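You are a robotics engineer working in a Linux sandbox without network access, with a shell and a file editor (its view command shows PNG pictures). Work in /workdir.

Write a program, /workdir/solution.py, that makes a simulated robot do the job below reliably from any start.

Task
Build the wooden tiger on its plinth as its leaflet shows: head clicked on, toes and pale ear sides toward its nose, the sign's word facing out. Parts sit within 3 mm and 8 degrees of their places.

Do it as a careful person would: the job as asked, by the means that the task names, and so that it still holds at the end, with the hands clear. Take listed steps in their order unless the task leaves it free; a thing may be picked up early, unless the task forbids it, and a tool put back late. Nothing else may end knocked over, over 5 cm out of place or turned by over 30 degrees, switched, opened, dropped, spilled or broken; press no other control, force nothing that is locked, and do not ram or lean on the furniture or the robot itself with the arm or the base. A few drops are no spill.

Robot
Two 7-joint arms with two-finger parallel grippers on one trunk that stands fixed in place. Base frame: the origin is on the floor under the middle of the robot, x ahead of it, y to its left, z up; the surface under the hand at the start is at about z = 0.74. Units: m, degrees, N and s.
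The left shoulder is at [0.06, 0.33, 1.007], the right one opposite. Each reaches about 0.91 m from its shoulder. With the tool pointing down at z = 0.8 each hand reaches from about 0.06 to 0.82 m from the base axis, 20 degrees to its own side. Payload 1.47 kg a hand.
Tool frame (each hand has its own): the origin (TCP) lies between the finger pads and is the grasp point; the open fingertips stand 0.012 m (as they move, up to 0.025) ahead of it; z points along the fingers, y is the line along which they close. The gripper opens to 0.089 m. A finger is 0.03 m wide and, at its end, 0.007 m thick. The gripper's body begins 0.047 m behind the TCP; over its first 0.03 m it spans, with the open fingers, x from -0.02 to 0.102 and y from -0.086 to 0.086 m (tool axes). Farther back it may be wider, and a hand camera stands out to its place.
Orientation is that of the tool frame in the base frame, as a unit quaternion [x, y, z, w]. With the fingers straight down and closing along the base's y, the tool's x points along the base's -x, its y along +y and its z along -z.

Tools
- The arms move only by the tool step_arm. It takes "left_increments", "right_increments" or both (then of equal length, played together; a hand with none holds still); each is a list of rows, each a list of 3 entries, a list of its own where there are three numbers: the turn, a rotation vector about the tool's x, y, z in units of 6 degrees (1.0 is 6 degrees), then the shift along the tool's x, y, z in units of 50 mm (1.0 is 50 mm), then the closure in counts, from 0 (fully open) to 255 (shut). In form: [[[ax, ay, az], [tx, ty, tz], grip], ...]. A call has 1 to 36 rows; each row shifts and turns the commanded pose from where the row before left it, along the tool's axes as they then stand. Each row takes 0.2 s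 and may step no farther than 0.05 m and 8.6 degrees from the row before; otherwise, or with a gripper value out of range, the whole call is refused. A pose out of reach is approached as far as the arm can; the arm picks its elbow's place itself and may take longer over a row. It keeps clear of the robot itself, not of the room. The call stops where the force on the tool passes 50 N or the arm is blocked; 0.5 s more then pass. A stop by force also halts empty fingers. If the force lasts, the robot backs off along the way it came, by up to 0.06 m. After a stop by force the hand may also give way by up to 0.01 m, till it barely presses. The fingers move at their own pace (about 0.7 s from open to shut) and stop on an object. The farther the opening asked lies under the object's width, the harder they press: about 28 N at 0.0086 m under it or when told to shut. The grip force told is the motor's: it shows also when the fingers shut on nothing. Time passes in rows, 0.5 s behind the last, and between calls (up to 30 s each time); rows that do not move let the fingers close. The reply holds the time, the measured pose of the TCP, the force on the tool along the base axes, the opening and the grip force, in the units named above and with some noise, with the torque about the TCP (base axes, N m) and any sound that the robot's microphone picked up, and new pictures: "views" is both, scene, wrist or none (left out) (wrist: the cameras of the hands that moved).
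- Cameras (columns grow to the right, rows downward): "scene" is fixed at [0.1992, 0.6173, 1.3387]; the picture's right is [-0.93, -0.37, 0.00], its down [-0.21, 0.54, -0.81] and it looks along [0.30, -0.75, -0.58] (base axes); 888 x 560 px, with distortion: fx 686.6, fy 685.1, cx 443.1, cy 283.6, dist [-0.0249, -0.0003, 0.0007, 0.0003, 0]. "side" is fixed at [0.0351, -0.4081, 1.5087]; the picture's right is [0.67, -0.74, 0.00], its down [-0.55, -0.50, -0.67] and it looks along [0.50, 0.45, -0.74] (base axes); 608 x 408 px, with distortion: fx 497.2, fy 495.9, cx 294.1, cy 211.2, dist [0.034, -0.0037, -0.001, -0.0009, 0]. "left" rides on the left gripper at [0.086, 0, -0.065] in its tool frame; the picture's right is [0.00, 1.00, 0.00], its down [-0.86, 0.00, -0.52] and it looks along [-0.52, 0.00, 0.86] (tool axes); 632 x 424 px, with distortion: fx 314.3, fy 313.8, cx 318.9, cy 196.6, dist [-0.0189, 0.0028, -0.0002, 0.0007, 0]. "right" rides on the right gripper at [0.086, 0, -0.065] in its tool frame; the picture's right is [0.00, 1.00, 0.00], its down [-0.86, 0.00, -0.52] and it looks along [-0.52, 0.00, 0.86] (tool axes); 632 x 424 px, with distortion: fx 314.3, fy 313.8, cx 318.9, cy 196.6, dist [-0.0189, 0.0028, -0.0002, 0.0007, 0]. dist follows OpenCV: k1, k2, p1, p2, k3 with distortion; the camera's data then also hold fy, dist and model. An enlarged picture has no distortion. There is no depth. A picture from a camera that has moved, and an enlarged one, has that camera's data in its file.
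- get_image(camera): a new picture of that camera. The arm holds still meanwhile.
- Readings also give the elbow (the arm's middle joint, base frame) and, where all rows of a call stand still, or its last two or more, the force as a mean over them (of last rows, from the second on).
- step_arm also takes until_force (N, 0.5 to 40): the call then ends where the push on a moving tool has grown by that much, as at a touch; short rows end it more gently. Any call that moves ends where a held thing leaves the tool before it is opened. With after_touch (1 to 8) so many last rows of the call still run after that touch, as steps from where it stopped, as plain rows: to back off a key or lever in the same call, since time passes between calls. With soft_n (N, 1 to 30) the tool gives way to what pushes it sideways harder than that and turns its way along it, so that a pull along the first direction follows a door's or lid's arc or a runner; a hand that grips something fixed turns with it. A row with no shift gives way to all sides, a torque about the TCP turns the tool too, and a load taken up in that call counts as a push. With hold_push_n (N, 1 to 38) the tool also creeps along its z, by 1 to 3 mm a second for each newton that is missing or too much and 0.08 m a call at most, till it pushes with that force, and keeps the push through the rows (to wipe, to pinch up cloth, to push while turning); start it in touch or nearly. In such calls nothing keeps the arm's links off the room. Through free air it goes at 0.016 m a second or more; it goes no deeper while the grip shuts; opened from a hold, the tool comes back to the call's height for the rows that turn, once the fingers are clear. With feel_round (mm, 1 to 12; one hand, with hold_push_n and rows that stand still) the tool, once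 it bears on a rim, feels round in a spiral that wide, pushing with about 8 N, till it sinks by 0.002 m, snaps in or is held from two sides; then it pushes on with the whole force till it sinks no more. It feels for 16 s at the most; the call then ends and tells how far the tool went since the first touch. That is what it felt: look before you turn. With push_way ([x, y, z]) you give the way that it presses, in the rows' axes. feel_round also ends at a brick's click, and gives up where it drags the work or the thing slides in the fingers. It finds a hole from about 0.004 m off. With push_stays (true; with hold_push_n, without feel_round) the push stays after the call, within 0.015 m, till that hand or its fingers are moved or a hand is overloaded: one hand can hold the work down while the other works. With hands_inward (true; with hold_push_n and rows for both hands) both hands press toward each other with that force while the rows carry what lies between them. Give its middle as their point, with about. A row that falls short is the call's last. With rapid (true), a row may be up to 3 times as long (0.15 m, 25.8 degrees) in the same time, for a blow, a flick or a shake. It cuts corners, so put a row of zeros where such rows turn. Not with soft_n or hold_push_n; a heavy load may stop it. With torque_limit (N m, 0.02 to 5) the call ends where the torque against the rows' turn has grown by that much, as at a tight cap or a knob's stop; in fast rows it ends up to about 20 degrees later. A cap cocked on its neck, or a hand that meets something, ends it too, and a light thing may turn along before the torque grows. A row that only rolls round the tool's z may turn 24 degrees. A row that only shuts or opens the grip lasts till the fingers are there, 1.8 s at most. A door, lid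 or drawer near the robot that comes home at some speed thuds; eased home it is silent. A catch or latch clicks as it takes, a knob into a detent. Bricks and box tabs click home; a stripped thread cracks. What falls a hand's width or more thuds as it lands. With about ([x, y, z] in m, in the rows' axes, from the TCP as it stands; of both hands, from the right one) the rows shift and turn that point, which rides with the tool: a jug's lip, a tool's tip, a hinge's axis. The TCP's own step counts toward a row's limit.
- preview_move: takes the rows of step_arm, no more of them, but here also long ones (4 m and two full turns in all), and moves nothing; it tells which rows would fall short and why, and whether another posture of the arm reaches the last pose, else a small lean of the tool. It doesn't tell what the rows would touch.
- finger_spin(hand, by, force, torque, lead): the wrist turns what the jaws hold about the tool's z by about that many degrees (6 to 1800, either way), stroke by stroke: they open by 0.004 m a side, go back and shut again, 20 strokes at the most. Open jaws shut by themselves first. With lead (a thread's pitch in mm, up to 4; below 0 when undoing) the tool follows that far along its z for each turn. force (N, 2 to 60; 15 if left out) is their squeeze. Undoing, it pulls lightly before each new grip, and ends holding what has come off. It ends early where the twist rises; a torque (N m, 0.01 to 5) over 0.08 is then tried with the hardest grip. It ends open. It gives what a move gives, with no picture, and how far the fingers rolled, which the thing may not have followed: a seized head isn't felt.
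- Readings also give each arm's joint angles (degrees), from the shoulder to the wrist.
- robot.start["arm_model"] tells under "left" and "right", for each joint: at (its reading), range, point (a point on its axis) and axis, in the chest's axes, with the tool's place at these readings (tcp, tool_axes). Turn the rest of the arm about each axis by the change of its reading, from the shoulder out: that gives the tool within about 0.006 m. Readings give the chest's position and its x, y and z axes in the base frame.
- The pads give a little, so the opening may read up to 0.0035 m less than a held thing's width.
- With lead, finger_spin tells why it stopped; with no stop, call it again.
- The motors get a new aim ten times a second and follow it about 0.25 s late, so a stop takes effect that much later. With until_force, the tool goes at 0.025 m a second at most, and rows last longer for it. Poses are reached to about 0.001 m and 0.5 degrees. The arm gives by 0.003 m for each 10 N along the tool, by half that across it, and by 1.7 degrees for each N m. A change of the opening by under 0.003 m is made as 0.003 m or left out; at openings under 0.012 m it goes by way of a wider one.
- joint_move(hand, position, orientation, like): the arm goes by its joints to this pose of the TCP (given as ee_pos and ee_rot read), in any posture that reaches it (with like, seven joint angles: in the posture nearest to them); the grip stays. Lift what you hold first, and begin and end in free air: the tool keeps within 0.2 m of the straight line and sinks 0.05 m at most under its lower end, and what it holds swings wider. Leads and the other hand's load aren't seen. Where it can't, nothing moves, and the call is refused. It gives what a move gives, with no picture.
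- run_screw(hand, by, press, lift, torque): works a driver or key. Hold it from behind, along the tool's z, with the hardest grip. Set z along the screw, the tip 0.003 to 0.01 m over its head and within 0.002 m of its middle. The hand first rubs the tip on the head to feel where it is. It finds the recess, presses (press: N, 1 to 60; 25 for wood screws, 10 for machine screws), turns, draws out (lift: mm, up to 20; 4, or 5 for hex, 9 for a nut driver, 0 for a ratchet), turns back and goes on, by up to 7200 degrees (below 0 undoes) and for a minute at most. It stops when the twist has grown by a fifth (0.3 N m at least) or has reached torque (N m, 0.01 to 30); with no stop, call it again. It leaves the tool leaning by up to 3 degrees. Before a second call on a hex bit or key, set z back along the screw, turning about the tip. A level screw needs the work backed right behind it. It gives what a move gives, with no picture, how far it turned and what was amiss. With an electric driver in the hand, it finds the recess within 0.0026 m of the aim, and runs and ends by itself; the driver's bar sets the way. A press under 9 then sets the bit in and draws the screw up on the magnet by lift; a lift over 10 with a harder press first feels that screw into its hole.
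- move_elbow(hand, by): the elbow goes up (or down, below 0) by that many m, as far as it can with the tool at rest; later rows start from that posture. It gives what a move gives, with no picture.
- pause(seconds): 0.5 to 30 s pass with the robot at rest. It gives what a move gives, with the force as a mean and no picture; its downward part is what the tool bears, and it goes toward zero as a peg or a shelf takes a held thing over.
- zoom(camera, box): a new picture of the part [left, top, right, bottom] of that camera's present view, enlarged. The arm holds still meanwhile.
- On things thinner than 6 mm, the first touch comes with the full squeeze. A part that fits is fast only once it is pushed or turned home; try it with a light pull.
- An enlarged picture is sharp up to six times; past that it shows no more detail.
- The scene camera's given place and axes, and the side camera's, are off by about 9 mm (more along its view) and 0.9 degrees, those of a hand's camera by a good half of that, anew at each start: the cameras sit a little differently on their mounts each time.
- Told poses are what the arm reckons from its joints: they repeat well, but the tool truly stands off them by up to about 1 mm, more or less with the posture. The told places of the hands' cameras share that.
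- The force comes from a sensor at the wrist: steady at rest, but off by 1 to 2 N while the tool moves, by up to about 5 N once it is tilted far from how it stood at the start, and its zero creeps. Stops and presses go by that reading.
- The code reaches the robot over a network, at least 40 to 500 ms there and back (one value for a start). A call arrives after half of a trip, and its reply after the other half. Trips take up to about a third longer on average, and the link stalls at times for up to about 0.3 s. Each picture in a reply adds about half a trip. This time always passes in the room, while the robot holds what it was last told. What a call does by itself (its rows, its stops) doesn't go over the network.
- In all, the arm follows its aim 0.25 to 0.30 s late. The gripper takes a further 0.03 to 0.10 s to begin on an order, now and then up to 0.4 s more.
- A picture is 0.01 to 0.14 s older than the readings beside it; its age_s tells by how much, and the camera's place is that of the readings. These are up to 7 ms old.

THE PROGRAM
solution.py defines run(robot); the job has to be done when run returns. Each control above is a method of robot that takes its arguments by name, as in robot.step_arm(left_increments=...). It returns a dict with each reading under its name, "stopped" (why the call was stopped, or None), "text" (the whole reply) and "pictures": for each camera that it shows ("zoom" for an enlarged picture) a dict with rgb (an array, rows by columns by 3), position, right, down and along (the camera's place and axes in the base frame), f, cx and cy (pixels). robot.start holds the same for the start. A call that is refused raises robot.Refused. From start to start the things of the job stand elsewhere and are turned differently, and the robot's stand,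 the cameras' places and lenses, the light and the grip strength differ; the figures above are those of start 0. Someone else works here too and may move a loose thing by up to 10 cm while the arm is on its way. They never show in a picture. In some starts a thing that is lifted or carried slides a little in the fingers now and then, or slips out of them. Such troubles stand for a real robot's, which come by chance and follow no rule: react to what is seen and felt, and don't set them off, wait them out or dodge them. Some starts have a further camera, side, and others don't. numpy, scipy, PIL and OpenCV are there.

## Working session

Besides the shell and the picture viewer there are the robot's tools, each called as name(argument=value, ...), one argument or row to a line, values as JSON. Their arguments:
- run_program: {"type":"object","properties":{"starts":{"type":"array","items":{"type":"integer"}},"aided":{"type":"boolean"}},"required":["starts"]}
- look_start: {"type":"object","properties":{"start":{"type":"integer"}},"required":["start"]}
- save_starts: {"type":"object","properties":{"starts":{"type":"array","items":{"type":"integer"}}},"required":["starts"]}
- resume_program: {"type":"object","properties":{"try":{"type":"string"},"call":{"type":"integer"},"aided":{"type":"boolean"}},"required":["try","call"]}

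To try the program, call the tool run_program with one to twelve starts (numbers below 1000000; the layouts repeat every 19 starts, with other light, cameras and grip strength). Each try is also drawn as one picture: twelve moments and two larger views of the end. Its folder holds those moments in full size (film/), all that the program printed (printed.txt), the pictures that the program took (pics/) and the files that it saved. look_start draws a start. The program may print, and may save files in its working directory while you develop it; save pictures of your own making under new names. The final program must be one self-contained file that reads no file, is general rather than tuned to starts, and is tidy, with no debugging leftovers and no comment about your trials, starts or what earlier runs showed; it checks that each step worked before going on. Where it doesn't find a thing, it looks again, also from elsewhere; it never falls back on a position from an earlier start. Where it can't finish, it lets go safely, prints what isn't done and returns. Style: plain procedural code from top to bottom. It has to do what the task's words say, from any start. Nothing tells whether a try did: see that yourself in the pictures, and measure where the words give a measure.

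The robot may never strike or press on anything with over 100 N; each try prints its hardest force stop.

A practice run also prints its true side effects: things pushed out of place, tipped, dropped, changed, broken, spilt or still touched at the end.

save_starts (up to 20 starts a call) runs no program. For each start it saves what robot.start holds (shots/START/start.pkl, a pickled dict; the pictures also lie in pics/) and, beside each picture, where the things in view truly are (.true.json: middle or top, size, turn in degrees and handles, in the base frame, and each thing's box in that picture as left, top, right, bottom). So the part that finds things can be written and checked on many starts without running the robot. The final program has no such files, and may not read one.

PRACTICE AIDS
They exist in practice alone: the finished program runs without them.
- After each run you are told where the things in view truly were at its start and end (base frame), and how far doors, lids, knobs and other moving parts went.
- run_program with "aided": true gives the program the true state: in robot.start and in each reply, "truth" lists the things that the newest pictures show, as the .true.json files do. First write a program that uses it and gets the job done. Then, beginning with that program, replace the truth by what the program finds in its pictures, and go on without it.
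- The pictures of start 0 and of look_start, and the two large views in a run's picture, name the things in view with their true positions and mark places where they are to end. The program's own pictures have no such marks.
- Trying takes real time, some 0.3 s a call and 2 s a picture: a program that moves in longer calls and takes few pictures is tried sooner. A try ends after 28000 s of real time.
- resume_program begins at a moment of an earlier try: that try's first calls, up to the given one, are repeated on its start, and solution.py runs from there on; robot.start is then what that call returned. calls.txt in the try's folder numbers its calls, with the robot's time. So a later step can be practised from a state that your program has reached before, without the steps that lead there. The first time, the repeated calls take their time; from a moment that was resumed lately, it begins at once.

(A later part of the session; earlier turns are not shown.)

```bash
cd /workdir; cat mk.sh; ./mk.sh; wc -l solution.py; awk 'length>120' solution.py | wc -l; grep -n "log\|pickle\|open(" solution.py | head; cp solution.py keep/solution_final.py; rm -rf keep/dev_ctx9; cp -r dev keep/dev_ctx9; cat /tmp/chk.py
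```

```text
#!/bin/bash
cd /workdir; cat dev/p[0-9]_*.py > solution.py; for f in "$@"; do cat dev/$f.py >> solution.py; done; python -c "import ast;ast.parse(open('solution.py').read())"; wc -l solution.py
2264 solution.py
2264 solution.py
0
438:    tints = np.stack([(red - green) / light * 4, (2 * green - red - blue) / light * 2, -np.log(light)], 2)
475:    return [max(first * 0.65 ** k, 0.0006) for k in range(3 + int(np.log(first / 0.0006) / np.log(1 / 0.65)))]
1024:    light = cv2.GaussianBlur(np.log(np.max([each["smooth"].sum(2) for each in views], 0) + 30), (0, 0), 2)
1109:    tints = np.diff(np.log(colours))
1117:        red, green, blue = np.moveaxis(np.log((view["smooth"] + 4) / table_colour(view, free)), 2, 0)
exec(open('/workdir/dev/env.py').read())
# order: plinth, 2 front, 2 hind, body, ruff, 2 ears, tail, sign, head (x y yaw)
D='''128 543 181 -84 535 236 -84 569 240 -84 580 143 -84 546 140 -84 559 182 -84 554 231 0 539 224 -83 570 228 -83 566 116 -84 502 176 -84 553 237 -84
129 531 64 -40 509 125 -40 487 98 -40 583 62 -40 561 36 -40 540 76 -40 504 107 0 497 93 -40 517 116 -39 590 35 -40 506 33 -40 498 112 -40
130 509 85 -1 454 83 -1 454 118 -1 552 116 -1 551 81 -1 511 99 -1 463 100 0 467 115 -1 466 84 -1 576 97 -2 509 45 -1 456 100 -1
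131 495 60 -90 528 116 -90 494 116 -91 493 19 -89 528 19 -90 511 60 -90 511 108 0 527 105 -90 496 105 -89 512 -6 -90 455 60 -90 511 115 -90
132 363 79 -58 331 126 -58 360 144 -58 413 62 -58 383 44 -57 375 88 -58 350 128 0 339 117 -56 365 134 -57 411 32 -58 329 59 -58 346 135 -58
133 556 67 -177 613 72 -177 615 38 -177 516 67 -177 518 33 -177 558 51 -176 607 54 0 603 39 -175 601 70 -176 493 47 -176 554 107 -176 613 55 -176
134 408 161 -91 442 217 -91 408 218 -91 441 120 -91 406 121 -91 425 162 -91 426 211 0 441 205 -91 410 206 -90 424 96 -90 368 162 -90 425 217 -91
135 555 77 173 607 38 173 611 72 173 515 84 173 511 49 173 555 62 173 603 55 0 600 72 173 597 41 174 489 69 173 560 116 174 609 55 173
136 389 3 -87 385 59 -87 419 61 -87 424 -36 -87 389 -38 -87 405 5 -88 403 52 0 419 49 -86 388 49 -87 408 -61 -88 350 1 -87 403 60 -87
137 422 103 92 392 45 92 427 47 92 422 144 92 388 142 92 408 101 92 410 53 0 425 58 93 394 56 92 405 165 92 461 104 92 410 46 93
138 423 147 -89 455 203 -89 421 203 -89 456 106 -89 421 106 -89 439 147 -90 438 196 0 423 191 -89 454 191 -87 439 81 -90 382 146 -89 438 202 -89
139 488 37 0 433 35 0 433 70 -1 530 69 -1 530 34 0 489 51 -1 442 52 0 445 68 0 445 36 0 554 51 -2 488 -2 0 434 52 0
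140 368 -71 86 367 -127 86 332 -125 86 374 -30 86 340 -28 86 354 -70 86 350 -118 0 335 -113 86 366 -115 86 358 -6 87 408 -73 86 350 -125 86
141 412 130 -84 439 188 -84 405 186 -85 449 92 -84 415 89 -84 428 132 -84 423 180 0 439 177 -84 409 173 -83 435 67 -84 373 126 -84 423 186 -84
142 439 13 -90 437 69 -90 471 69 -90 437 -28 -90 471 -28 -90 455 14 -90 455 62 0 440 58 -88 470 58 -89 455 -52 -91 398 12 -90 455 69 -90
143 531 8 117 559 -41 117 529 -56 117 515 45 118 484 30 117 519 1 117 541 -41 0 525 -45 117 554 -31 118 489 59 118 567 26 118 544 -48 117
144 477 68 -159 541 59 -159 529 91 -159 451 23 -159 438 55 -159 483 55 -158 529 73 0 530 57 -158 519 85 -157 422 30 -159 463 105 -159 535 75 -158
145 464 14 121 495 -32 121 465 -50 121 445 51 121 416 33 121 452 7 121 477 -33 0 488 -23 122 461 -39 122 419 62 121 499 35 121 480 -40 121
146 371 107 -45 355 170 -45 331 146 -45 423 100 -45 399 76 -46 382 117 -46 348 152 0 363 160 -44 340 138 -44 427 70 -46 342 79 -46 343 157 -46'''
K=['front leg']*2+['hind leg']*2+['body','ruff','ear','ear','tail','sign','head']
P={'plinth':np.zeros(3)};nom={}
for kind,host,place,_ in STEPS:
    p=P[host]+place;P[kind]=p;nom.setdefault(kind,[]).append((p+bounds(kind).mean(0)*1e3)[:2])
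print({k:np.round(v,1).tolist() for k,v in nom.items()})
rel={}
for l in D.split('\n'):
    a=np.array(l.split(),float);r=a[1:].reshape(-1,3);R=about(Z,r[0,2])[:2,:2];e=[];g=[]
    for k,x in zip(K,r[1:]):
        q=(x[:2]-r[0,:2])@R;d=min((q-n for n in nom[k]),key=np.linalg.norm);rel.setdefault(k,[]).append(d);e.append(np.linalg.norm(d));g.append(0 if k=='ruff' else abs(wrap(x[2]-r[0,2])))
    print(int(a[0]),'max %.1f mm (%s), %d deg'%(max(e),K[np.argmax(e)],max(g)))
for k,v in rel.items(): print(k,np.mean(v,0).round(1),np.std(v,0).round(1))
```

run_program(
  starts=[177,178,179,180,181,182],
)

```text
start 177: the program ran to its end; ended at 777 s after 442 calls; force stops 0; side effects: none; picture: runs/040_start177/film.png
truly, at the start (base frame, m): tiger plinth middle [0.488, 0.037, 0.751], turned 0.0 degrees; front leg middle [0.276, 0.328, 0.774], turned 129.0 degrees; front leg middle [0.405, 0.335, 0.774], turned 162.0 degrees; hind leg middle [0.461, 0.211, 0.774], turned -39.0 degrees; hind leg middle [0.284, 0.262, 0.774], turned 14.0 degrees; tiger body middle [0.579, 0.337, 0.779], turned -170.0 degrees; neck ruff middle [0.33, 0.118, 0.747], turned -30.0 degrees; tiger ear middle [0.525, -0.123, 0.763], turned -77.0 degrees; tiger ear middle [0.536, -0.172, 0.763], turned -77.0 degrees; tiger tail middle [0.34, -0.009, 0.748], turned -151.0 degrees; name sign middle [0.486, -0.189, 0.761], turned -77.0 degrees; tiger head middle [0.346, -0.228, 0.763], turned 146.0 degrees; parts stand middle [0.513, -0.182, 0.748], turned -77.0 degrees; long rose stem middle [0.505, -0.339, 0.832], turned -90.0 degrees; short rose stem middle [0.445, -0.34, 0.812], turned -90.0 degrees; tiger leaflet middle [0.72, 0.021, 0.873], turned -91.0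 degrees
truly, at the end (base frame, m): tiger plinth middle [0.488, 0.037, 0.751], turned 0.0 degrees; front leg middle [0.433, 0.035, 0.788], turned 0.0 degrees; front leg middle [0.433, 0.069, 0.788], turned 0.0 degrees; hind leg middle [0.53, 0.068, 0.788], turned 0.0 degrees; hind leg middle [0.53, 0.034, 0.788], turned 0.0 degrees; tiger body middle [0.489, 0.051, 0.851], turned 0.0 degrees; neck ruff middle [0.442, 0.051, 0.871], turned 81.0 degrees; tiger ear middle [0.446, 0.067, 0.931], turned -1.0 degrees; tiger ear middle [0.445, 0.036, 0.931], turned 0.0 degrees; tiger tail middle [0.556, 0.05, 0.896], turned 0.0 degrees; name sign middle [0.487, -0.003, 0.771], turned 0.0 degrees; tiger head middle [0.434, 0.051, 0.902], turned -1.0 degrees; leaf sprig middle [0.385, -0.4, 0.795], turned -90.0 degrees; leaf sprig middle [0.325, -0.34, 0.795], turned -90.0 degrees; short rose stem middle [0.445, -0.4, 0.812], turned -90.0 degrees; leaf sprig middle [0.385, -0.34, 0.795], turned -90.0 degrees
The tiger is built.

start 178: the program ran to its end; ended at 712 s after 409 calls; force stops 0; side effects: none; picture: runs/040_start178/film.png
truly, at the start (base frame, m): tiger plinth middle [0.368, -0.071, 0.751], turned 86.0 degrees; front leg middle [0.443, 0.078, 0.774], turned 16.0 degrees; front leg middle [0.524, 0.128, 0.774], turned -147.0 degrees; hind leg middle [0.382, 0.252, 0.774], turned 6.0 degrees; hind leg middle [0.373, 0.138, 0.774], turned 162.0 degrees; tiger body middle [0.558, 0.254, 0.779], turned 152.0 degrees; neck ruff middle [0.348, -0.27, 0.747], turned 95.0 degrees; tiger ear middle [0.525, -0.113, 0.763], turned -80.0 degrees; tiger ear middle [0.534, -0.162, 0.763], turned -80.0 degrees; tiger tail middle [0.52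, -0.27, 0.747], turned -85.0 degrees; name sign middle [0.483, -0.176, 0.761], turned -80.0 degrees; tiger head middle [0.493, -0.01, 0.763], turned -122.0 degrees; leaf sprig middle [0.435, -0.39, 0.795], turned -90.0 degrees; short rose stem middle [0.495, -0.39, 0.812], turned -90.0 degrees; long rose stem middle [0.556, -0.388, 0.832], turned -90.0 degrees; leaf sprig middle [0.375, -0.39, 0.795], turned -90.0 degrees
truly, at the end (base frame, m): tiger plinth middle [0.368, -0.071, 0.751], turned 86.0 degrees; front leg middle [0.333, -0.124, 0.788], turned 86.0 degrees; front leg middle [0.367, -0.127, 0.788], turned 86.0 degrees; hind leg middle [0.374, -0.03, 0.788], turned 86.0 degrees; hind leg middle [0.34, -0.027, 0.788], turned 86.0 degrees; tiger body middle [0.354, -0.07, 0.851], turned 86.0 degrees; neck ruff middle [0.351, -0.118, 0.871], turned 18.0 degrees; tiger ear middle [0.367, -0.115, 0.931], turned 86.0 degrees; tiger ear middle [0.336, -0.113, 0.931], turned 87.0 degrees; tiger tail middle [0.359, -0.006, 0.896], turned 86.0 degrees; name sign middle [0.408, -0.074, 0.771], turned 86.0 degrees; tiger head middle [0.351, -0.125, 0.902], turned 85.0 degrees; leaf sprig middle [0.375, -0.39, 0.795], turned -90.0 degrees; leaf sprig middle [0.435, -0.45, 0.795], turned -90.0 degrees; leaf sprig middle [0.435, -0.39, 0.795], turned -90.0 degrees; short rose stem middle [0.495, -0.45, 0.812], turned -90.0 degrees
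truly, parts that move: light switch rocker turns from -7 (shut) to 7 (open) degrees: 7 at the start, 7 to 7 on the way, 7 at the end
The tiger is built.

start 179: the program ran to its end; ended at 843 s after 497 calls; force stops 0; side effects: none; picture: runs/040_start179/film.png
truly, at the start (base frame, m): tiger plinth middle [0.412, 0.13, 0.751], turned -84.0 degrees; front leg middle [0.37, 0.293, 0.774], turned 72.0 degrees; front leg middle [0.341, 0.407, 0.774], turned 169.0 degrees; hind leg middle [0.52, 0.085, 0.774], turned -136.0 degrees; hind leg middle [0.282, 0.102, 0.774], turned 136.0 degrees; tiger body middle [0.457, 0.374, 0.779], turned 1.0 degrees; neck ruff middle [0.326, -0.039, 0.747], turned 171.0 degrees; tiger ear middle [0.537, -0.092, 0.763], turned -102.0 degrees; tiger ear middle [0.527, -0.141, 0.763], turned -102.0 degrees; tiger tail middle [0.23, -0.027, 0.747], turned 129.0 degrees; name sign middle [0.474, -0.134, 0.761], turned -102.0 degrees; tiger head middle [0.304, -0.147, 0.763], turned -178.0 degrees; long rose stem middle [0.505, -0.289, 0.832], turned -90.0 degrees; short rose stem middle [0.445, -0.29, 0.812], turned -90.0 degrees; leaf sprig middle [0.385, -0.29, 0.795], turned -90.0 degrees; long rose stem middle [0.506, -0.349, 0.832], turned -90.0 degrees
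truly, at the end (base frame, m): tiger plinth middle [0.412, 0.13, 0.751], turned -84.0 degrees; front leg middle [0.439, 0.189, 0.788], turned -84.0 degrees; front leg middle [0.404, 0.186, 0.788], turned -84.0 degrees; hind leg middle [0.449, 0.092, 0.788], turned -84.0 degrees; hind leg middle [0.414, 0.089, 0.788], turned -84.0 degrees; tiger body middle [0.428, 0.132, 0.851], turned -84.0 degrees; neck ruff middle [0.423, 0.181, 0.871], turned 3.0 degrees; tiger ear middle [0.438, 0.178, 0.931], turned -84.0 degrees; tiger ear middle [0.408, 0.174, 0.931], turned -84.0 degrees; tiger tail middle [0.434, 0.067, 0.896], turned -84.0 degrees; name sign middle [0.372, 0.126, 0.771], turned -84.0 degrees; tiger head middle [0.422, 0.187, 0.902], turned -84.0 degrees; leaf sprig middle [0.385, -0.35, 0.795], turned -90.0 degrees; moss block middle [0.285, -0.54, 0.758], turned -90.0 degrees; leaf sprig middle [0.325, -0.29, 0.795], turned -90.0 degrees; short rose stem middle [0.445, -0.35, 0.812], turned -90.0 degrees
Taking stock, since the ear does not sit in its place.
The tiger is built.

start 180: the program ran to its end; ended at 671 s after 387 calls; force stops 0; side effects: none; picture: runs/040_start180/film.png
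truly, at the start (base frame, m): tiger plinth middle [0.438, 0.012, 0.751], turned -90.0 degrees; front leg middle [0.393, 0.175, 0.774], turned -105.0 degrees; front leg middle [0.333, 0.005, 0.774], turned -83.0 degrees; hind leg middle [0.3, 0.235, 0.774], turned -1.0 degrees; hind leg middle [0.54, 0.035, 0.774], turned -143.0 degrees; tiger body middle [0.482, 0.256, 0.779], turned -6.0 degrees; neck ruff middle [0.623, -0.203, 0.747], turned -86.0 degrees; tiger ear middle [0.521, -0.156, 0.763], turned -82.0 degrees; tiger ear middle [0.527, -0.206, 0.763], turned -82.0 degrees; tiger tail middle [0.548, -0.054, 0.748], turned -18.0 degrees; name sign middle [0.475, -0.218, 0.761], turned -82.0 degrees; tiger head middle [0.32, -0.088, 0.763], turned -76.0 degrees; long rose stem middle [0.556, -0.388, 0.832], turned -90.0 degrees; parts stand middle [0.503, -0.214, 0.748], turned -82.0 degrees; short rose stem middle [0.495, -0.39, 0.812], turned -90.0 degrees; leaf sprig middle [0.435, -0.39, 0.795], turned -90.0 degrees
truly, at the end (base frame, m): tiger plinth middle [0.439, 0.013, 0.751], turned -90.0 degrees; front leg middle [0.436, 0.069, 0.788], turned -90.0 degrees; front leg middle [0.471, 0.069, 0.788], turned -90.0 degrees; hind leg middle [0.437, -0.028, 0.788], turned -89.0 degrees; hind leg middle [0.471, -0.028, 0.788], turned -90.0 degrees; tiger body middle [0.454, 0.014, 0.851], turned -89.0 degrees; neck ruff middle [0.453, 0.063, 0.871], turned -111.0 degrees; tiger ear middle [0.439, 0.058, 0.931], turned -89.0 degrees; tiger ear middle [0.47, 0.058, 0.931], turned -89.0 degrees; tiger tail middle [0.455, -0.051, 0.896], turned -89.0 degrees; name sign middle [0.399, 0.012, 0.771], turned -89.0 degrees; tiger head middle [0.454, 0.069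, 0.902], turned -90.0 degrees; leaf sprig middle [0.375, -0.39, 0.795], turned -90.0 degrees; leaf sprig middle [0.435, -0.45, 0.795], turned -90.0 degrees; leaf sprig middle [0.435, -0.39, 0.795], turned -90.0 degrees; short rose stem middle [0.495, -0.45, 0.812], turned -90.0 degrees
truly, parts that move: light switch rocker turns from -7 (shut) to 7 (open) degrees: 7 at the start, 7 to 7 on the way, 7 at the end
The tiger is built.

start 181: the program ran to its end; ended at 860 s after 472 calls; force stops 0; side effects: none; picture: runs/040_start181/film.png
truly, at the start (base frame, m): tiger plinth middle [0.531, 0.007, 0.751], turned 117.0 degrees; front leg middle [0.414, 0.25, 0.774], turned 123.0 degrees; front leg middle [0.34, -0.077, 0.774], turned 149.0 degrees; hind leg middle [0.36, 0.19, 0.774], turned -8.0 degrees; hind leg middle [0.332, 0.036, 0.774], turned 3.0 degrees; tiger body middle [0.54, 0.213, 0.779], turned 89.0 degrees; neck ruff middle [0.374, -0.179, 0.747], turned -23.0 degrees; tiger ear middle [0.537, -0.153, 0.763], turned -89.0 degrees; tiger ear middle [0.538, -0.203, 0.763], turned -89.0 degrees; tiger tail middle [0.642, -0.239, 0.747], turned -149.0 degrees; name sign middle [0.485, -0.209, 0.761], turned -89.0 degrees; tiger head middle [0.375, -0.273, 0.763], turned -38.0 degrees; leaf sprig middle [0.375, -0.39, 0.795], turned -90.0 degrees; leaf sprig middle [0.435, -0.39, 0.795], turned -90.0 degrees; short rose stem middle [0.495, -0.39, 0.812], turned -90.0 degrees; long rose stem middle [0.556, -0.388, 0.832], turned -90.0 degrees
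truly, at the end (base frame, m): tiger plinth middle [0.531, 0.007, 0.751], turned 117.0 degrees; front leg middle [0.528, -0.057, 0.788], turned 117.0 degrees; front leg middle [0.559, -0.041, 0.788], turned 117.0 degrees; hind leg middle [0.484, 0.029, 0.788], turned 117.0 degrees; hind leg middle [0.515, 0.045, 0.788], turned 117.0 degrees; tiger body middle [0.519, 0.0, 0.851], turned 117.0 degrees; neck ruff middle [0.542, -0.043, 0.871], turned -176.0 degrees; tiger ear middle [0.525, -0.046, 0.931], turned 117.0 degrees; tiger ear middle [0.553, -0.032, 0.931], turned 119.0 degrees; tiger tail middle [0.49, 0.057, 0.896], turned 118.0 degrees; name sign middle [0.567, 0.026, 0.771], turned 118.0 degrees; tiger head middle [0.544, -0.049, 0.902], turned 117.0 degrees; leaf sprig middle [0.375, -0.39, 0.795], turned -90.0 degrees; leaf sprig middle [0.435, -0.45, 0.795], turned -90.0 degrees; leaf sprig middle [0.435, -0.39, 0.795], turned -90.0 degrees; short rose stem middle [0.495, -0.45, 0.812], turned -90.0 degrees
truly, parts that move: light switch rocker turns from -7 (shut) to 7 (open) degrees: 7 at the start, 7 to 7 on the way, 7 at the end
Taking stock, since the hind leg slipped out of the fingers.
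The tiger is built.

start 182: the program ran to its end; ended at 894 s after 458 calls; force stops 0; side effects: none; picture: runs/040_start182/film.png
truly, at the start (base frame, m): tiger plinth middle [0.477, 0.067, 0.751], turned -159.0 degrees; front leg middle [0.368, 0.2, 0.774], turned 67.0 degrees; front leg middle [0.376, 0.288, 0.774], turned 61.0 degrees; hind leg middle [0.319, 0.172, 0.774], turned 89.0 degrees; hind leg middle [0.267, 0.325, 0.774], turned -51.0 degrees; tiger body middle [0.492, 0.295, 0.779], turned -57.0 degrees; neck ruff middle [0.28, 0.052, 0.747], turned -30.0 degrees; tiger ear middle [0.468, -0.086, 0.763], turned -89.0 degrees; tiger ear middle [0.469, -0.136, 0.763], turned -89.0 degrees; tiger tail middle [0.558, -0.153, 0.747], turned -130.0 degrees; name sign middle [0.416, -0.142, 0.761], turned -89.0 degrees; tiger head middle [0.282, -0.048, 0.763], turned 16.0 degrees; long rose stem middle [0.505, -0.339, 0.832], turned -90.0 degrees; parts stand middle [0.444, -0.141, 0.748], turned -89.0 degrees; short rose stem middle [0.445, -0.34, 0.812], turned -90.0 degrees; leaf sprig middle [0.385, -0.34, 0.795], turned -90.0 degrees
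truly, at the end (base frame, m): tiger plinth middle [0.477, 0.067, 0.751], turned -159.0 degrees; front leg middle [0.541, 0.058, 0.788], turned -159.0 degrees; front leg middle [0.529, 0.09, 0.788], turned -159.0 degrees; hind leg middle [0.451, 0.022, 0.788], turned -159.0 degrees; hind leg middle [0.438, 0.054, 0.788], turned -159.0 degrees; tiger body middle [0.483, 0.053, 0.851], turned -158.0 degrees; neck ruff middle [0.527, 0.071, 0.871], turned 97.0 degrees; tiger ear middle [0.53, 0.055, 0.931], turned -159.0 degrees; tiger ear middle [0.519, 0.084, 0.931], turned -157.0 degrees; tiger tail middle [0.424, 0.029, 0.896], turned -159.0 degrees; name sign middle [0.463, 0.104, 0.771], turned -159.0 degrees; tiger head middle [0.534, 0.074, 0.902], turned -159.0 degrees; leaf sprig middle [0.385, -0.4, 0.795], turned -90.0 degrees; leaf sprig middle [0.325, -0.34, 0.795], turned -90.0 degrees; short rose stem middle [0.445, -0.4, 0.812], turned -90.0 degrees; leaf sprig middle [0.385, -0.34, 0.795], turned -90.0 degrees
truly, parts that move: light switch rocker turns from -7 (shut) to 7 (open) degrees: 7 at the start, 7 to 7 on the way, 7 at the end
Taking stock, since the head is not where it was.
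The tiger is built.
```

View /workdir/runs/040_start177/film.png

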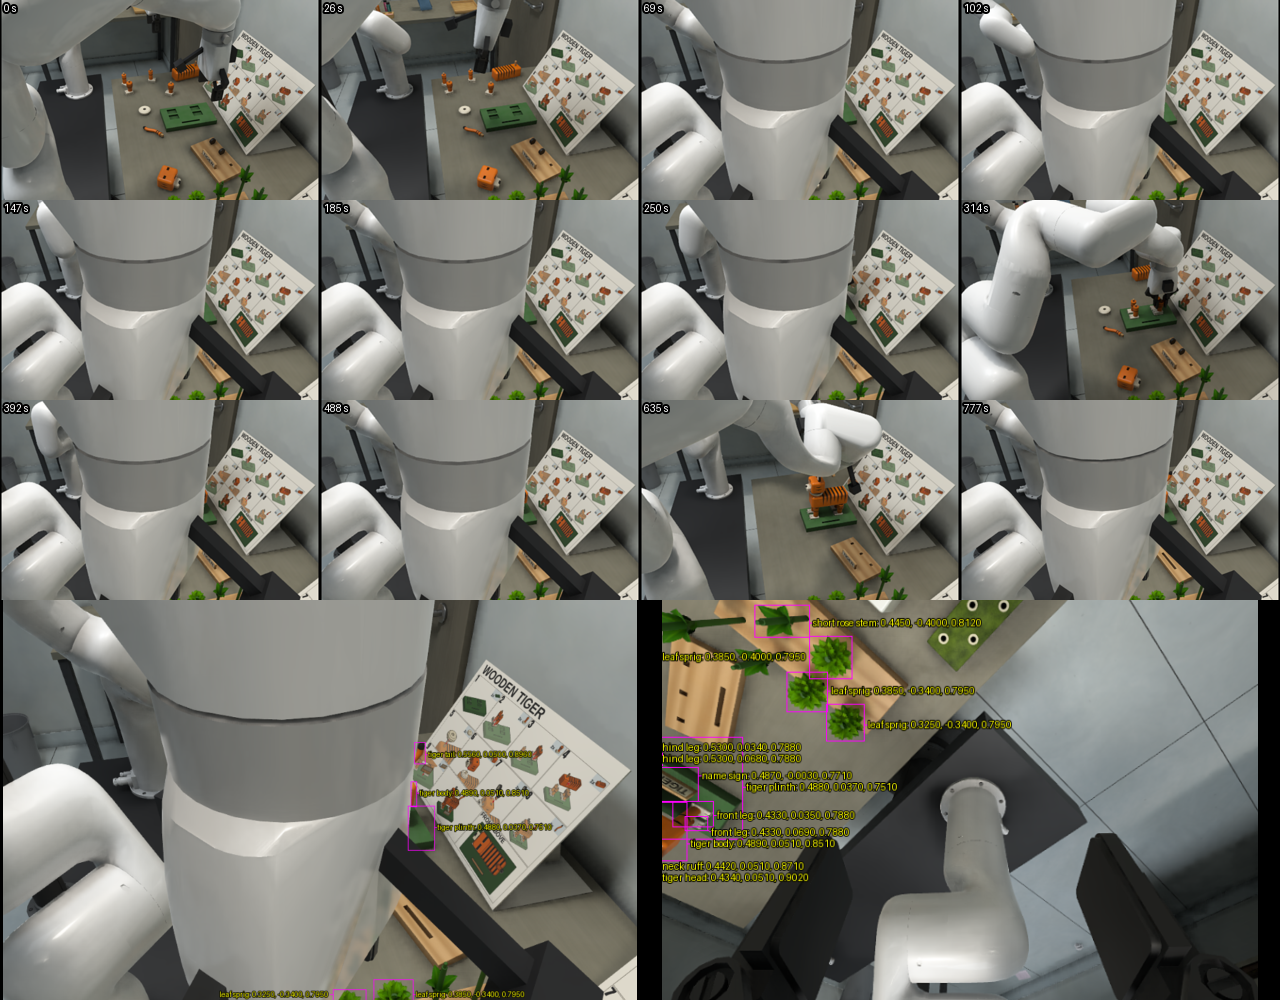

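```bash
cd /workdir; ls dev; wc -l dev/p*.py; cat dev/p1_shapes.py
```

```text
ba.py
base0.py
cal1.py
cal2.py
cal3.py
cal4.py
cal5.py
cal6.py
drop.py
dropdata.py
e1.py
ed.py
env.py
ex1.py
ex2.py
ex3.py
ex4.py
log.py
mkx.py
models_par.py
p0_head.py
p1_shapes.py
p2_hand.py
p3_fit.py
p4_arm.py
p5_look.py
p6_find.py
p6_search.py
p7_plan.py
p8_build.py
slip.py
t1.py
t_cal.py
t_cal2.py
t_carry.py
t_cast.py
t_clutter.py
t_degrade.py
t_degrade2.py
t_degrade3.py
t_find.py
t_hand.py
t_id.py
t_mem.py
t_nb.py
t_new.py
t_off.py
t_plan.py
t_rest.py
t_s2.py
t_s3.py
t_s4.py
t_search.py
t_sign.py
t_slot.py
t_strange.py
t_suit.py
t_swing.py
t_swing2.py
t_swing3.py
t_swing4.py
t_tap.py
taps.py
tools.py
v.py
    93 dev/p0_head.py
   210 dev/p1_shapes.py
    42 dev/p2_hand.py
   175 dev/p3_fit.py
   310 dev/p4_arm.py
   246 dev/p5_look.py
   306 dev/p6_find.py
   175 dev/p6_search.py
   235 dev/p7_plan.py
   472 dev/p8_build.py
  2264 total


# ---------------------------------------------------------------- shapes
# A part is a list of coloured convex solids, given in mm. Its origin lies under
# its middle, z points up and the finished tiger looks along -x.

def solid(points, colour, mark=False):
    """A convex solid. The rim of a mark shows even against the same colour."""
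    points = np.asarray(points, float) / 1000
    planes = np.unique(ConvexHull(points).equations.round(7), axis=0)
    return {"points": points, "planes": planes, "colour": colour, "mark": mark}


def box(xs, ys, zs, radius=0.0):
    """Corner points of a box, whose edges may be rounded."""
    if not radius:
        return grid(xs, ys, zs)
    octant = np.array([unit(v) for v in grid(range(5), range(5), range(5)) if v.sum() == 4])
    core = grid(*[(low + radius, high - radius) for low, high in (xs, ys, zs)])
    signs = grid(*[(-1, 1)] * 3)
    return (core[:, None] + radius * signs[:, None] * octant).reshape(-1, 3)


def ring(radius, centre, axes=np.eye(3)):
    angles = np.linspace(0, 2 * np.pi, 24, endpoint=False)
    return radius * np.c_[np.cos(angles), np.sin(angles), 0 * angles] @ axes.T + centre


def turned(profile, x=0.0):
    """Stacked cones from rows of (height, radius, colour up to the next row)."""
    return [solid(np.r_[ring(r0, [x, 0, z0]), ring(r1, [x, 0, z1])], colour)
            for (z0, r0, colour), (z1, r1, _) in zip(profile, profile[1:])]


def spot(outline, normal, colour):
    """A flat mark on a face: paint, a face's own rim, or the mouth of a hole."""
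    lift = np.asarray(normal) * 0.04
    return solid(np.r_[outline + lift, outline - lift], colour, mark=True)


def patch(x, y, z, length, width, colour):
    return spot(grid((x - length / 2, x + length / 2), (y - width / 2, y + width / 2), [z]), Z, colour)


def tenon(length, width, height, colour):
    """A square peg with a chamfered lower end."""
    x, y = length / 2, width / 2
    points = np.r_[grid((-x, x), (-y, y), (1, height)), grid((1 - x, x - 1), (1 - y, y - 1), [0])]
    return solid(points, colour)


def dowel(x, radius, foot, top):
    return turned([(foot, radius, "wood"), (top - 1.5, radius, "wood"), (top, radius - 1.5, None)], x)


def plinth_shape():
    top = grid((-99.5, 99.5), (-57, 57), [21])
    solids = [solid(np.r_[box((-100, 100), (-57.5, 57.5), (0, 20.5)), top], "green"),
              patch(0, 0, 20.98, 199.5, 114.5, "green"), patch(0, -40.5, 21, 71.2, 6.8, "pocket")]
    return solids + [patch(x, y, 21, 37.1, 25.1, "pocket") for x in (-56.2, 40) for y in (-2.1, 32)]


def stand_shape():
    solids = [solid(box((-80, 80), (-47.5, 47.5), (0, 16)), "wood"), patch(0, 0, 15.98, 159, 94, "wood")]
    holes = [(0, -28, 71, 7), (-55, 25.3, 7, 11), (-5, 25.3, 7, 11), (45, 25.3, 8.6, 8.6)]
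    return solids + [patch(x, y, 16, length, width, "hole") for x, y, length, width in holes]


def leg_shape(profile):
    paw = [tenon(36, 24, 3.9, "white"), solid(box((-18, 18), (-12, 12), (2.5, 14), 3), "white")]
    toes = [solid(box((-18.1, -10), (y - 0.5, y + 0.5), (6, 14.1)), "black") for y in (-4, 4)]
    top = spot(ring(profile[-1][1], [6, 0, 58]), Z, "orange")
    return paw + toes + turned(profile, 6) + dowel(6, 4, 58, 69) + [top]


def body_shape():
    solids = [solid(box((-70, 70), (-28, 28), (0, 52), 8.8), "orange"), patch(54.3, 0, 52.02, 8.8, 8.6, "hole")]
    solids += [spot(ring(4.5, centre), Z, "hole") for centre in grid((-50, 46), (-17, 17), [0])]
    for x, low in zip(range(-28, 57, 14), itertools.cycle((18, 26))):
        solids.append(patch(x, 0, 52, 5.45, 38, "black"))
        solids += [spot(np.r_[grid((x - 2.1, x + 2.1), [y], [43]), grid((x - 0.6, x + 0.6), [y], [low])], Y, "black")
                   for y in (-28, 28)]
    return solids + dowel(-48, 5, 52, 79)


def ruff_shape():
    solids = turned([(0, 19.9, "white"), (4, 24.4, "white"), (10.8, 24.4, "white"), (14.8, 19.9, None)])
    crown = solid(np.r_[ring(24.45, [0, 0, 10.8]), ring(19.95, [0, 0, 14.82])], "white", mark=True)
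    return solids + [crown, spot(ring(6.5, [0, 0, 14.84]), Z, "bore")]


def head_shape():
    solids = [solid(box((-25, 25), (-28, 28), (0, 46), 7.7), "orange"),
              solid(box((-38.9, -18), (-15, 15), (4.1, 21.8), 5.7), "white"),
              solid(box((-40, -35), (-5.3, 5.3), (16.7, 22.8), 1.5), "black"),
              spot(ring(5.6, [0, 0, 0]), Z, "hole")]
    for side in (-1, 1):
        solids += [patch(4, 15.5 * side, 46, 6.85, 10.85, "hole"),
                   spot(ring(6, [-25, 11.8 * side, 28.6], about(Y, 90)), X, "white"),
                   spot(ring(3.3, [-25.05, 11.8 * side, 28.6], about(Y, 90)), X, "black")]
    return solids


def ear_shape():
    disc = [ring(11.3, [x, 0, 22.6], about(Y, 90)) for x in (-3.87, 3.87)] + [grid((-3.87, 3.87), (-7, 7), [11])]
    pale = spot(ring(7.55, [-3.87, 0, 23.1], about(Y, 90)), X, "white")
    return [tenon(6, 10, 11, "wood"), solid(np.concatenate(disc), "black"), pale]


def tail_shape():
    root = turned([(12, 7.95, "orange"), (15.2, 7.95, "orange"), (18.4, 6, "orange"), (22, 6, "black"),
                   (25, 6, "orange"), (30, 6, "black"), (33, 6, None)])
    path = [(0, 33, 0), (0, 33.9, 9), (4.06, 46.1, 30), (13.35, 56.5, 38), (20, 67.2, 18), (20, 76, 0)]
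    rings = [ring(6, [x, 0, z], about(Y, tilt)) for x, z, tilt in path]
    bend = [solid(np.r_[a, b], "orange") for a, b in zip(rings, rings[1:])]
    tip = turned([(76, 6, "black"), (82.6, 6, "black"), (86.6, 3.75, None)], 20)
    return [tenon(8, 8, 12, "wood")] + root + bend + tip


def sign_shape():
    plate = solid(np.r_[box((-35, 35), (-3, 3), (2, 34), 0.8), tenon(70, 6, 2.6, None)["points"] * 1000], "wood")
    word = spot(grid((-31.1, 31.1), [-3], (14.3, 32.2)), Y, "white")
    ends = [spot(grid([x], (-2.7, 2.7), (1, 33.7)), X, "wood") for x in (-35, 35)]
    return [plate, word, patch(0, 0, 34, 69.4, 5.4, "wood")] + ends


SHAPES = {
    "plinth": plinth_shape(),
    "stand": stand_shape(),
    "front leg": leg_shape([(14, 9.4, "orange"), (39.8, 9.9, "black"), (42.6, 9.95, "orange"), (58, 10.9, None)]),
    "hind leg": leg_shape([(14, 9.5, "orange"), (26, 9.4, "orange"), (36, 12.4, "black"), (38.9, 13.35, "orange"),
                           (43, 13.75, "black"), (45.9, 13.9, "orange"), (50, 14, "black"),
                           (52.9, 13.85, "orange"), (58, 12.07, None)]),
    "body": body_shape(),
    "ruff": ruff_shape(),
    "head": head_shape(),
    "ear": ear_shape(),
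    "tail": tail_shape(),
    "sign": sign_shape(),
}
# The leaflet's steps: the part, what it goes onto, its place there (mm) and how far it sinks in (mm).
STEPS = [
    ("front leg", "plinth", (-56.2, 32, 14), 7),
    ("front leg", "plinth", (-56.2, -2.1, 14), 7),
    ("hind leg", "plinth", (40, 32, 14), 7),
    ("hind leg", "plinth", (40, -2.1, 14), 7),
    ("body", "plinth", (-0.4, 15, 72), 11),
    ("ruff", "body", (-48, 0, 52), 27),
    ("head", "body", (-48, 0, 66.8), 12.2),
    ("ear", "head", (4, 15.5, 36), 10),
    ("ear", "head", (4, -15.5, 36), 10),
    ("tail", "body", (54.3, 0, 40), 12),
    ("sign", "plinth", (0, -41, 14), 7),
]
LEGS, BODY, RUFF, HEAD, TAIL = range(4), 4, 5, 6, 9


def corners(solids):
    return np.concatenate([body["points"] for body in solids])


@functools.cache
def bounds(kind):
    points = corners(SHAPES[kind])
    return np.array([points.min(0), points.max(0)])


def size_of(kind):
    return np.linalg.norm(np.diff(bounds(kind), axis=0))


def middle_of(kind, T):
    return apply(T, bounds(kind).mean(0))


@functools.cache
def twins(kind):
    """The turns, starting with none, after which a part looks much the same."""
    if kind.endswith("leg"):
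        return [nudged(np.eye(4), np.r_[0 * Z, angle * Z], 0.006 * X) for angle in np.radians(range(0, 360, 30))]
    axes = {"head": [], "tail": [], "ruff": [X], "sign": [Z, X, Y], "body": [Z, X, Y]}.get(kind, [Z])
    centre = 0.026 * Z if kind == "body" else bounds(kind).mean(0) * Z
    return [nudged(np.eye(4), np.r_[0 * Z, np.pi * axis], centre) for axis in [0 * Z] + axes]


def distance_to(solids, points):
    """Distance of points from a shape, negative inside, and a little short near its corners."""
    return np.min([(points @ body["planes"][:, :3].T + body["planes"][:, 3]).max(1) for body in solids], 0)


def lattice(solids, step, margin=0.0):
    """Evenly spaced points that fill the box round a shape."""
    points = corners(solids)
    low, high = points.min(0) - margin, points.max(0) + margin
    return grid(*[np.linspace(a, b, int(np.ceil((b - a) / step)) + 1) for a, b in zip(low, high)])


def skin(solids, step=0.003):
    """Points that cover a shape's surface, in random order."""
    found = []
    for body in solids:
        if not body["mark"]:
            points = lattice([body], step)
            heights = points @ body["planes"][:, :3].T + body["planes"][:, 3]
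            height, normal = heights.max(1), body["planes"][heights.argmax(1), :3]
            found.append((points - height[:, None] * normal)[np.abs(height) < step / 2])
    return np.random.default_rng(0).permutation(np.concatenate(found))


SKINS = {kind: skin(solids) for kind, solids in SHAPES.items()}
```

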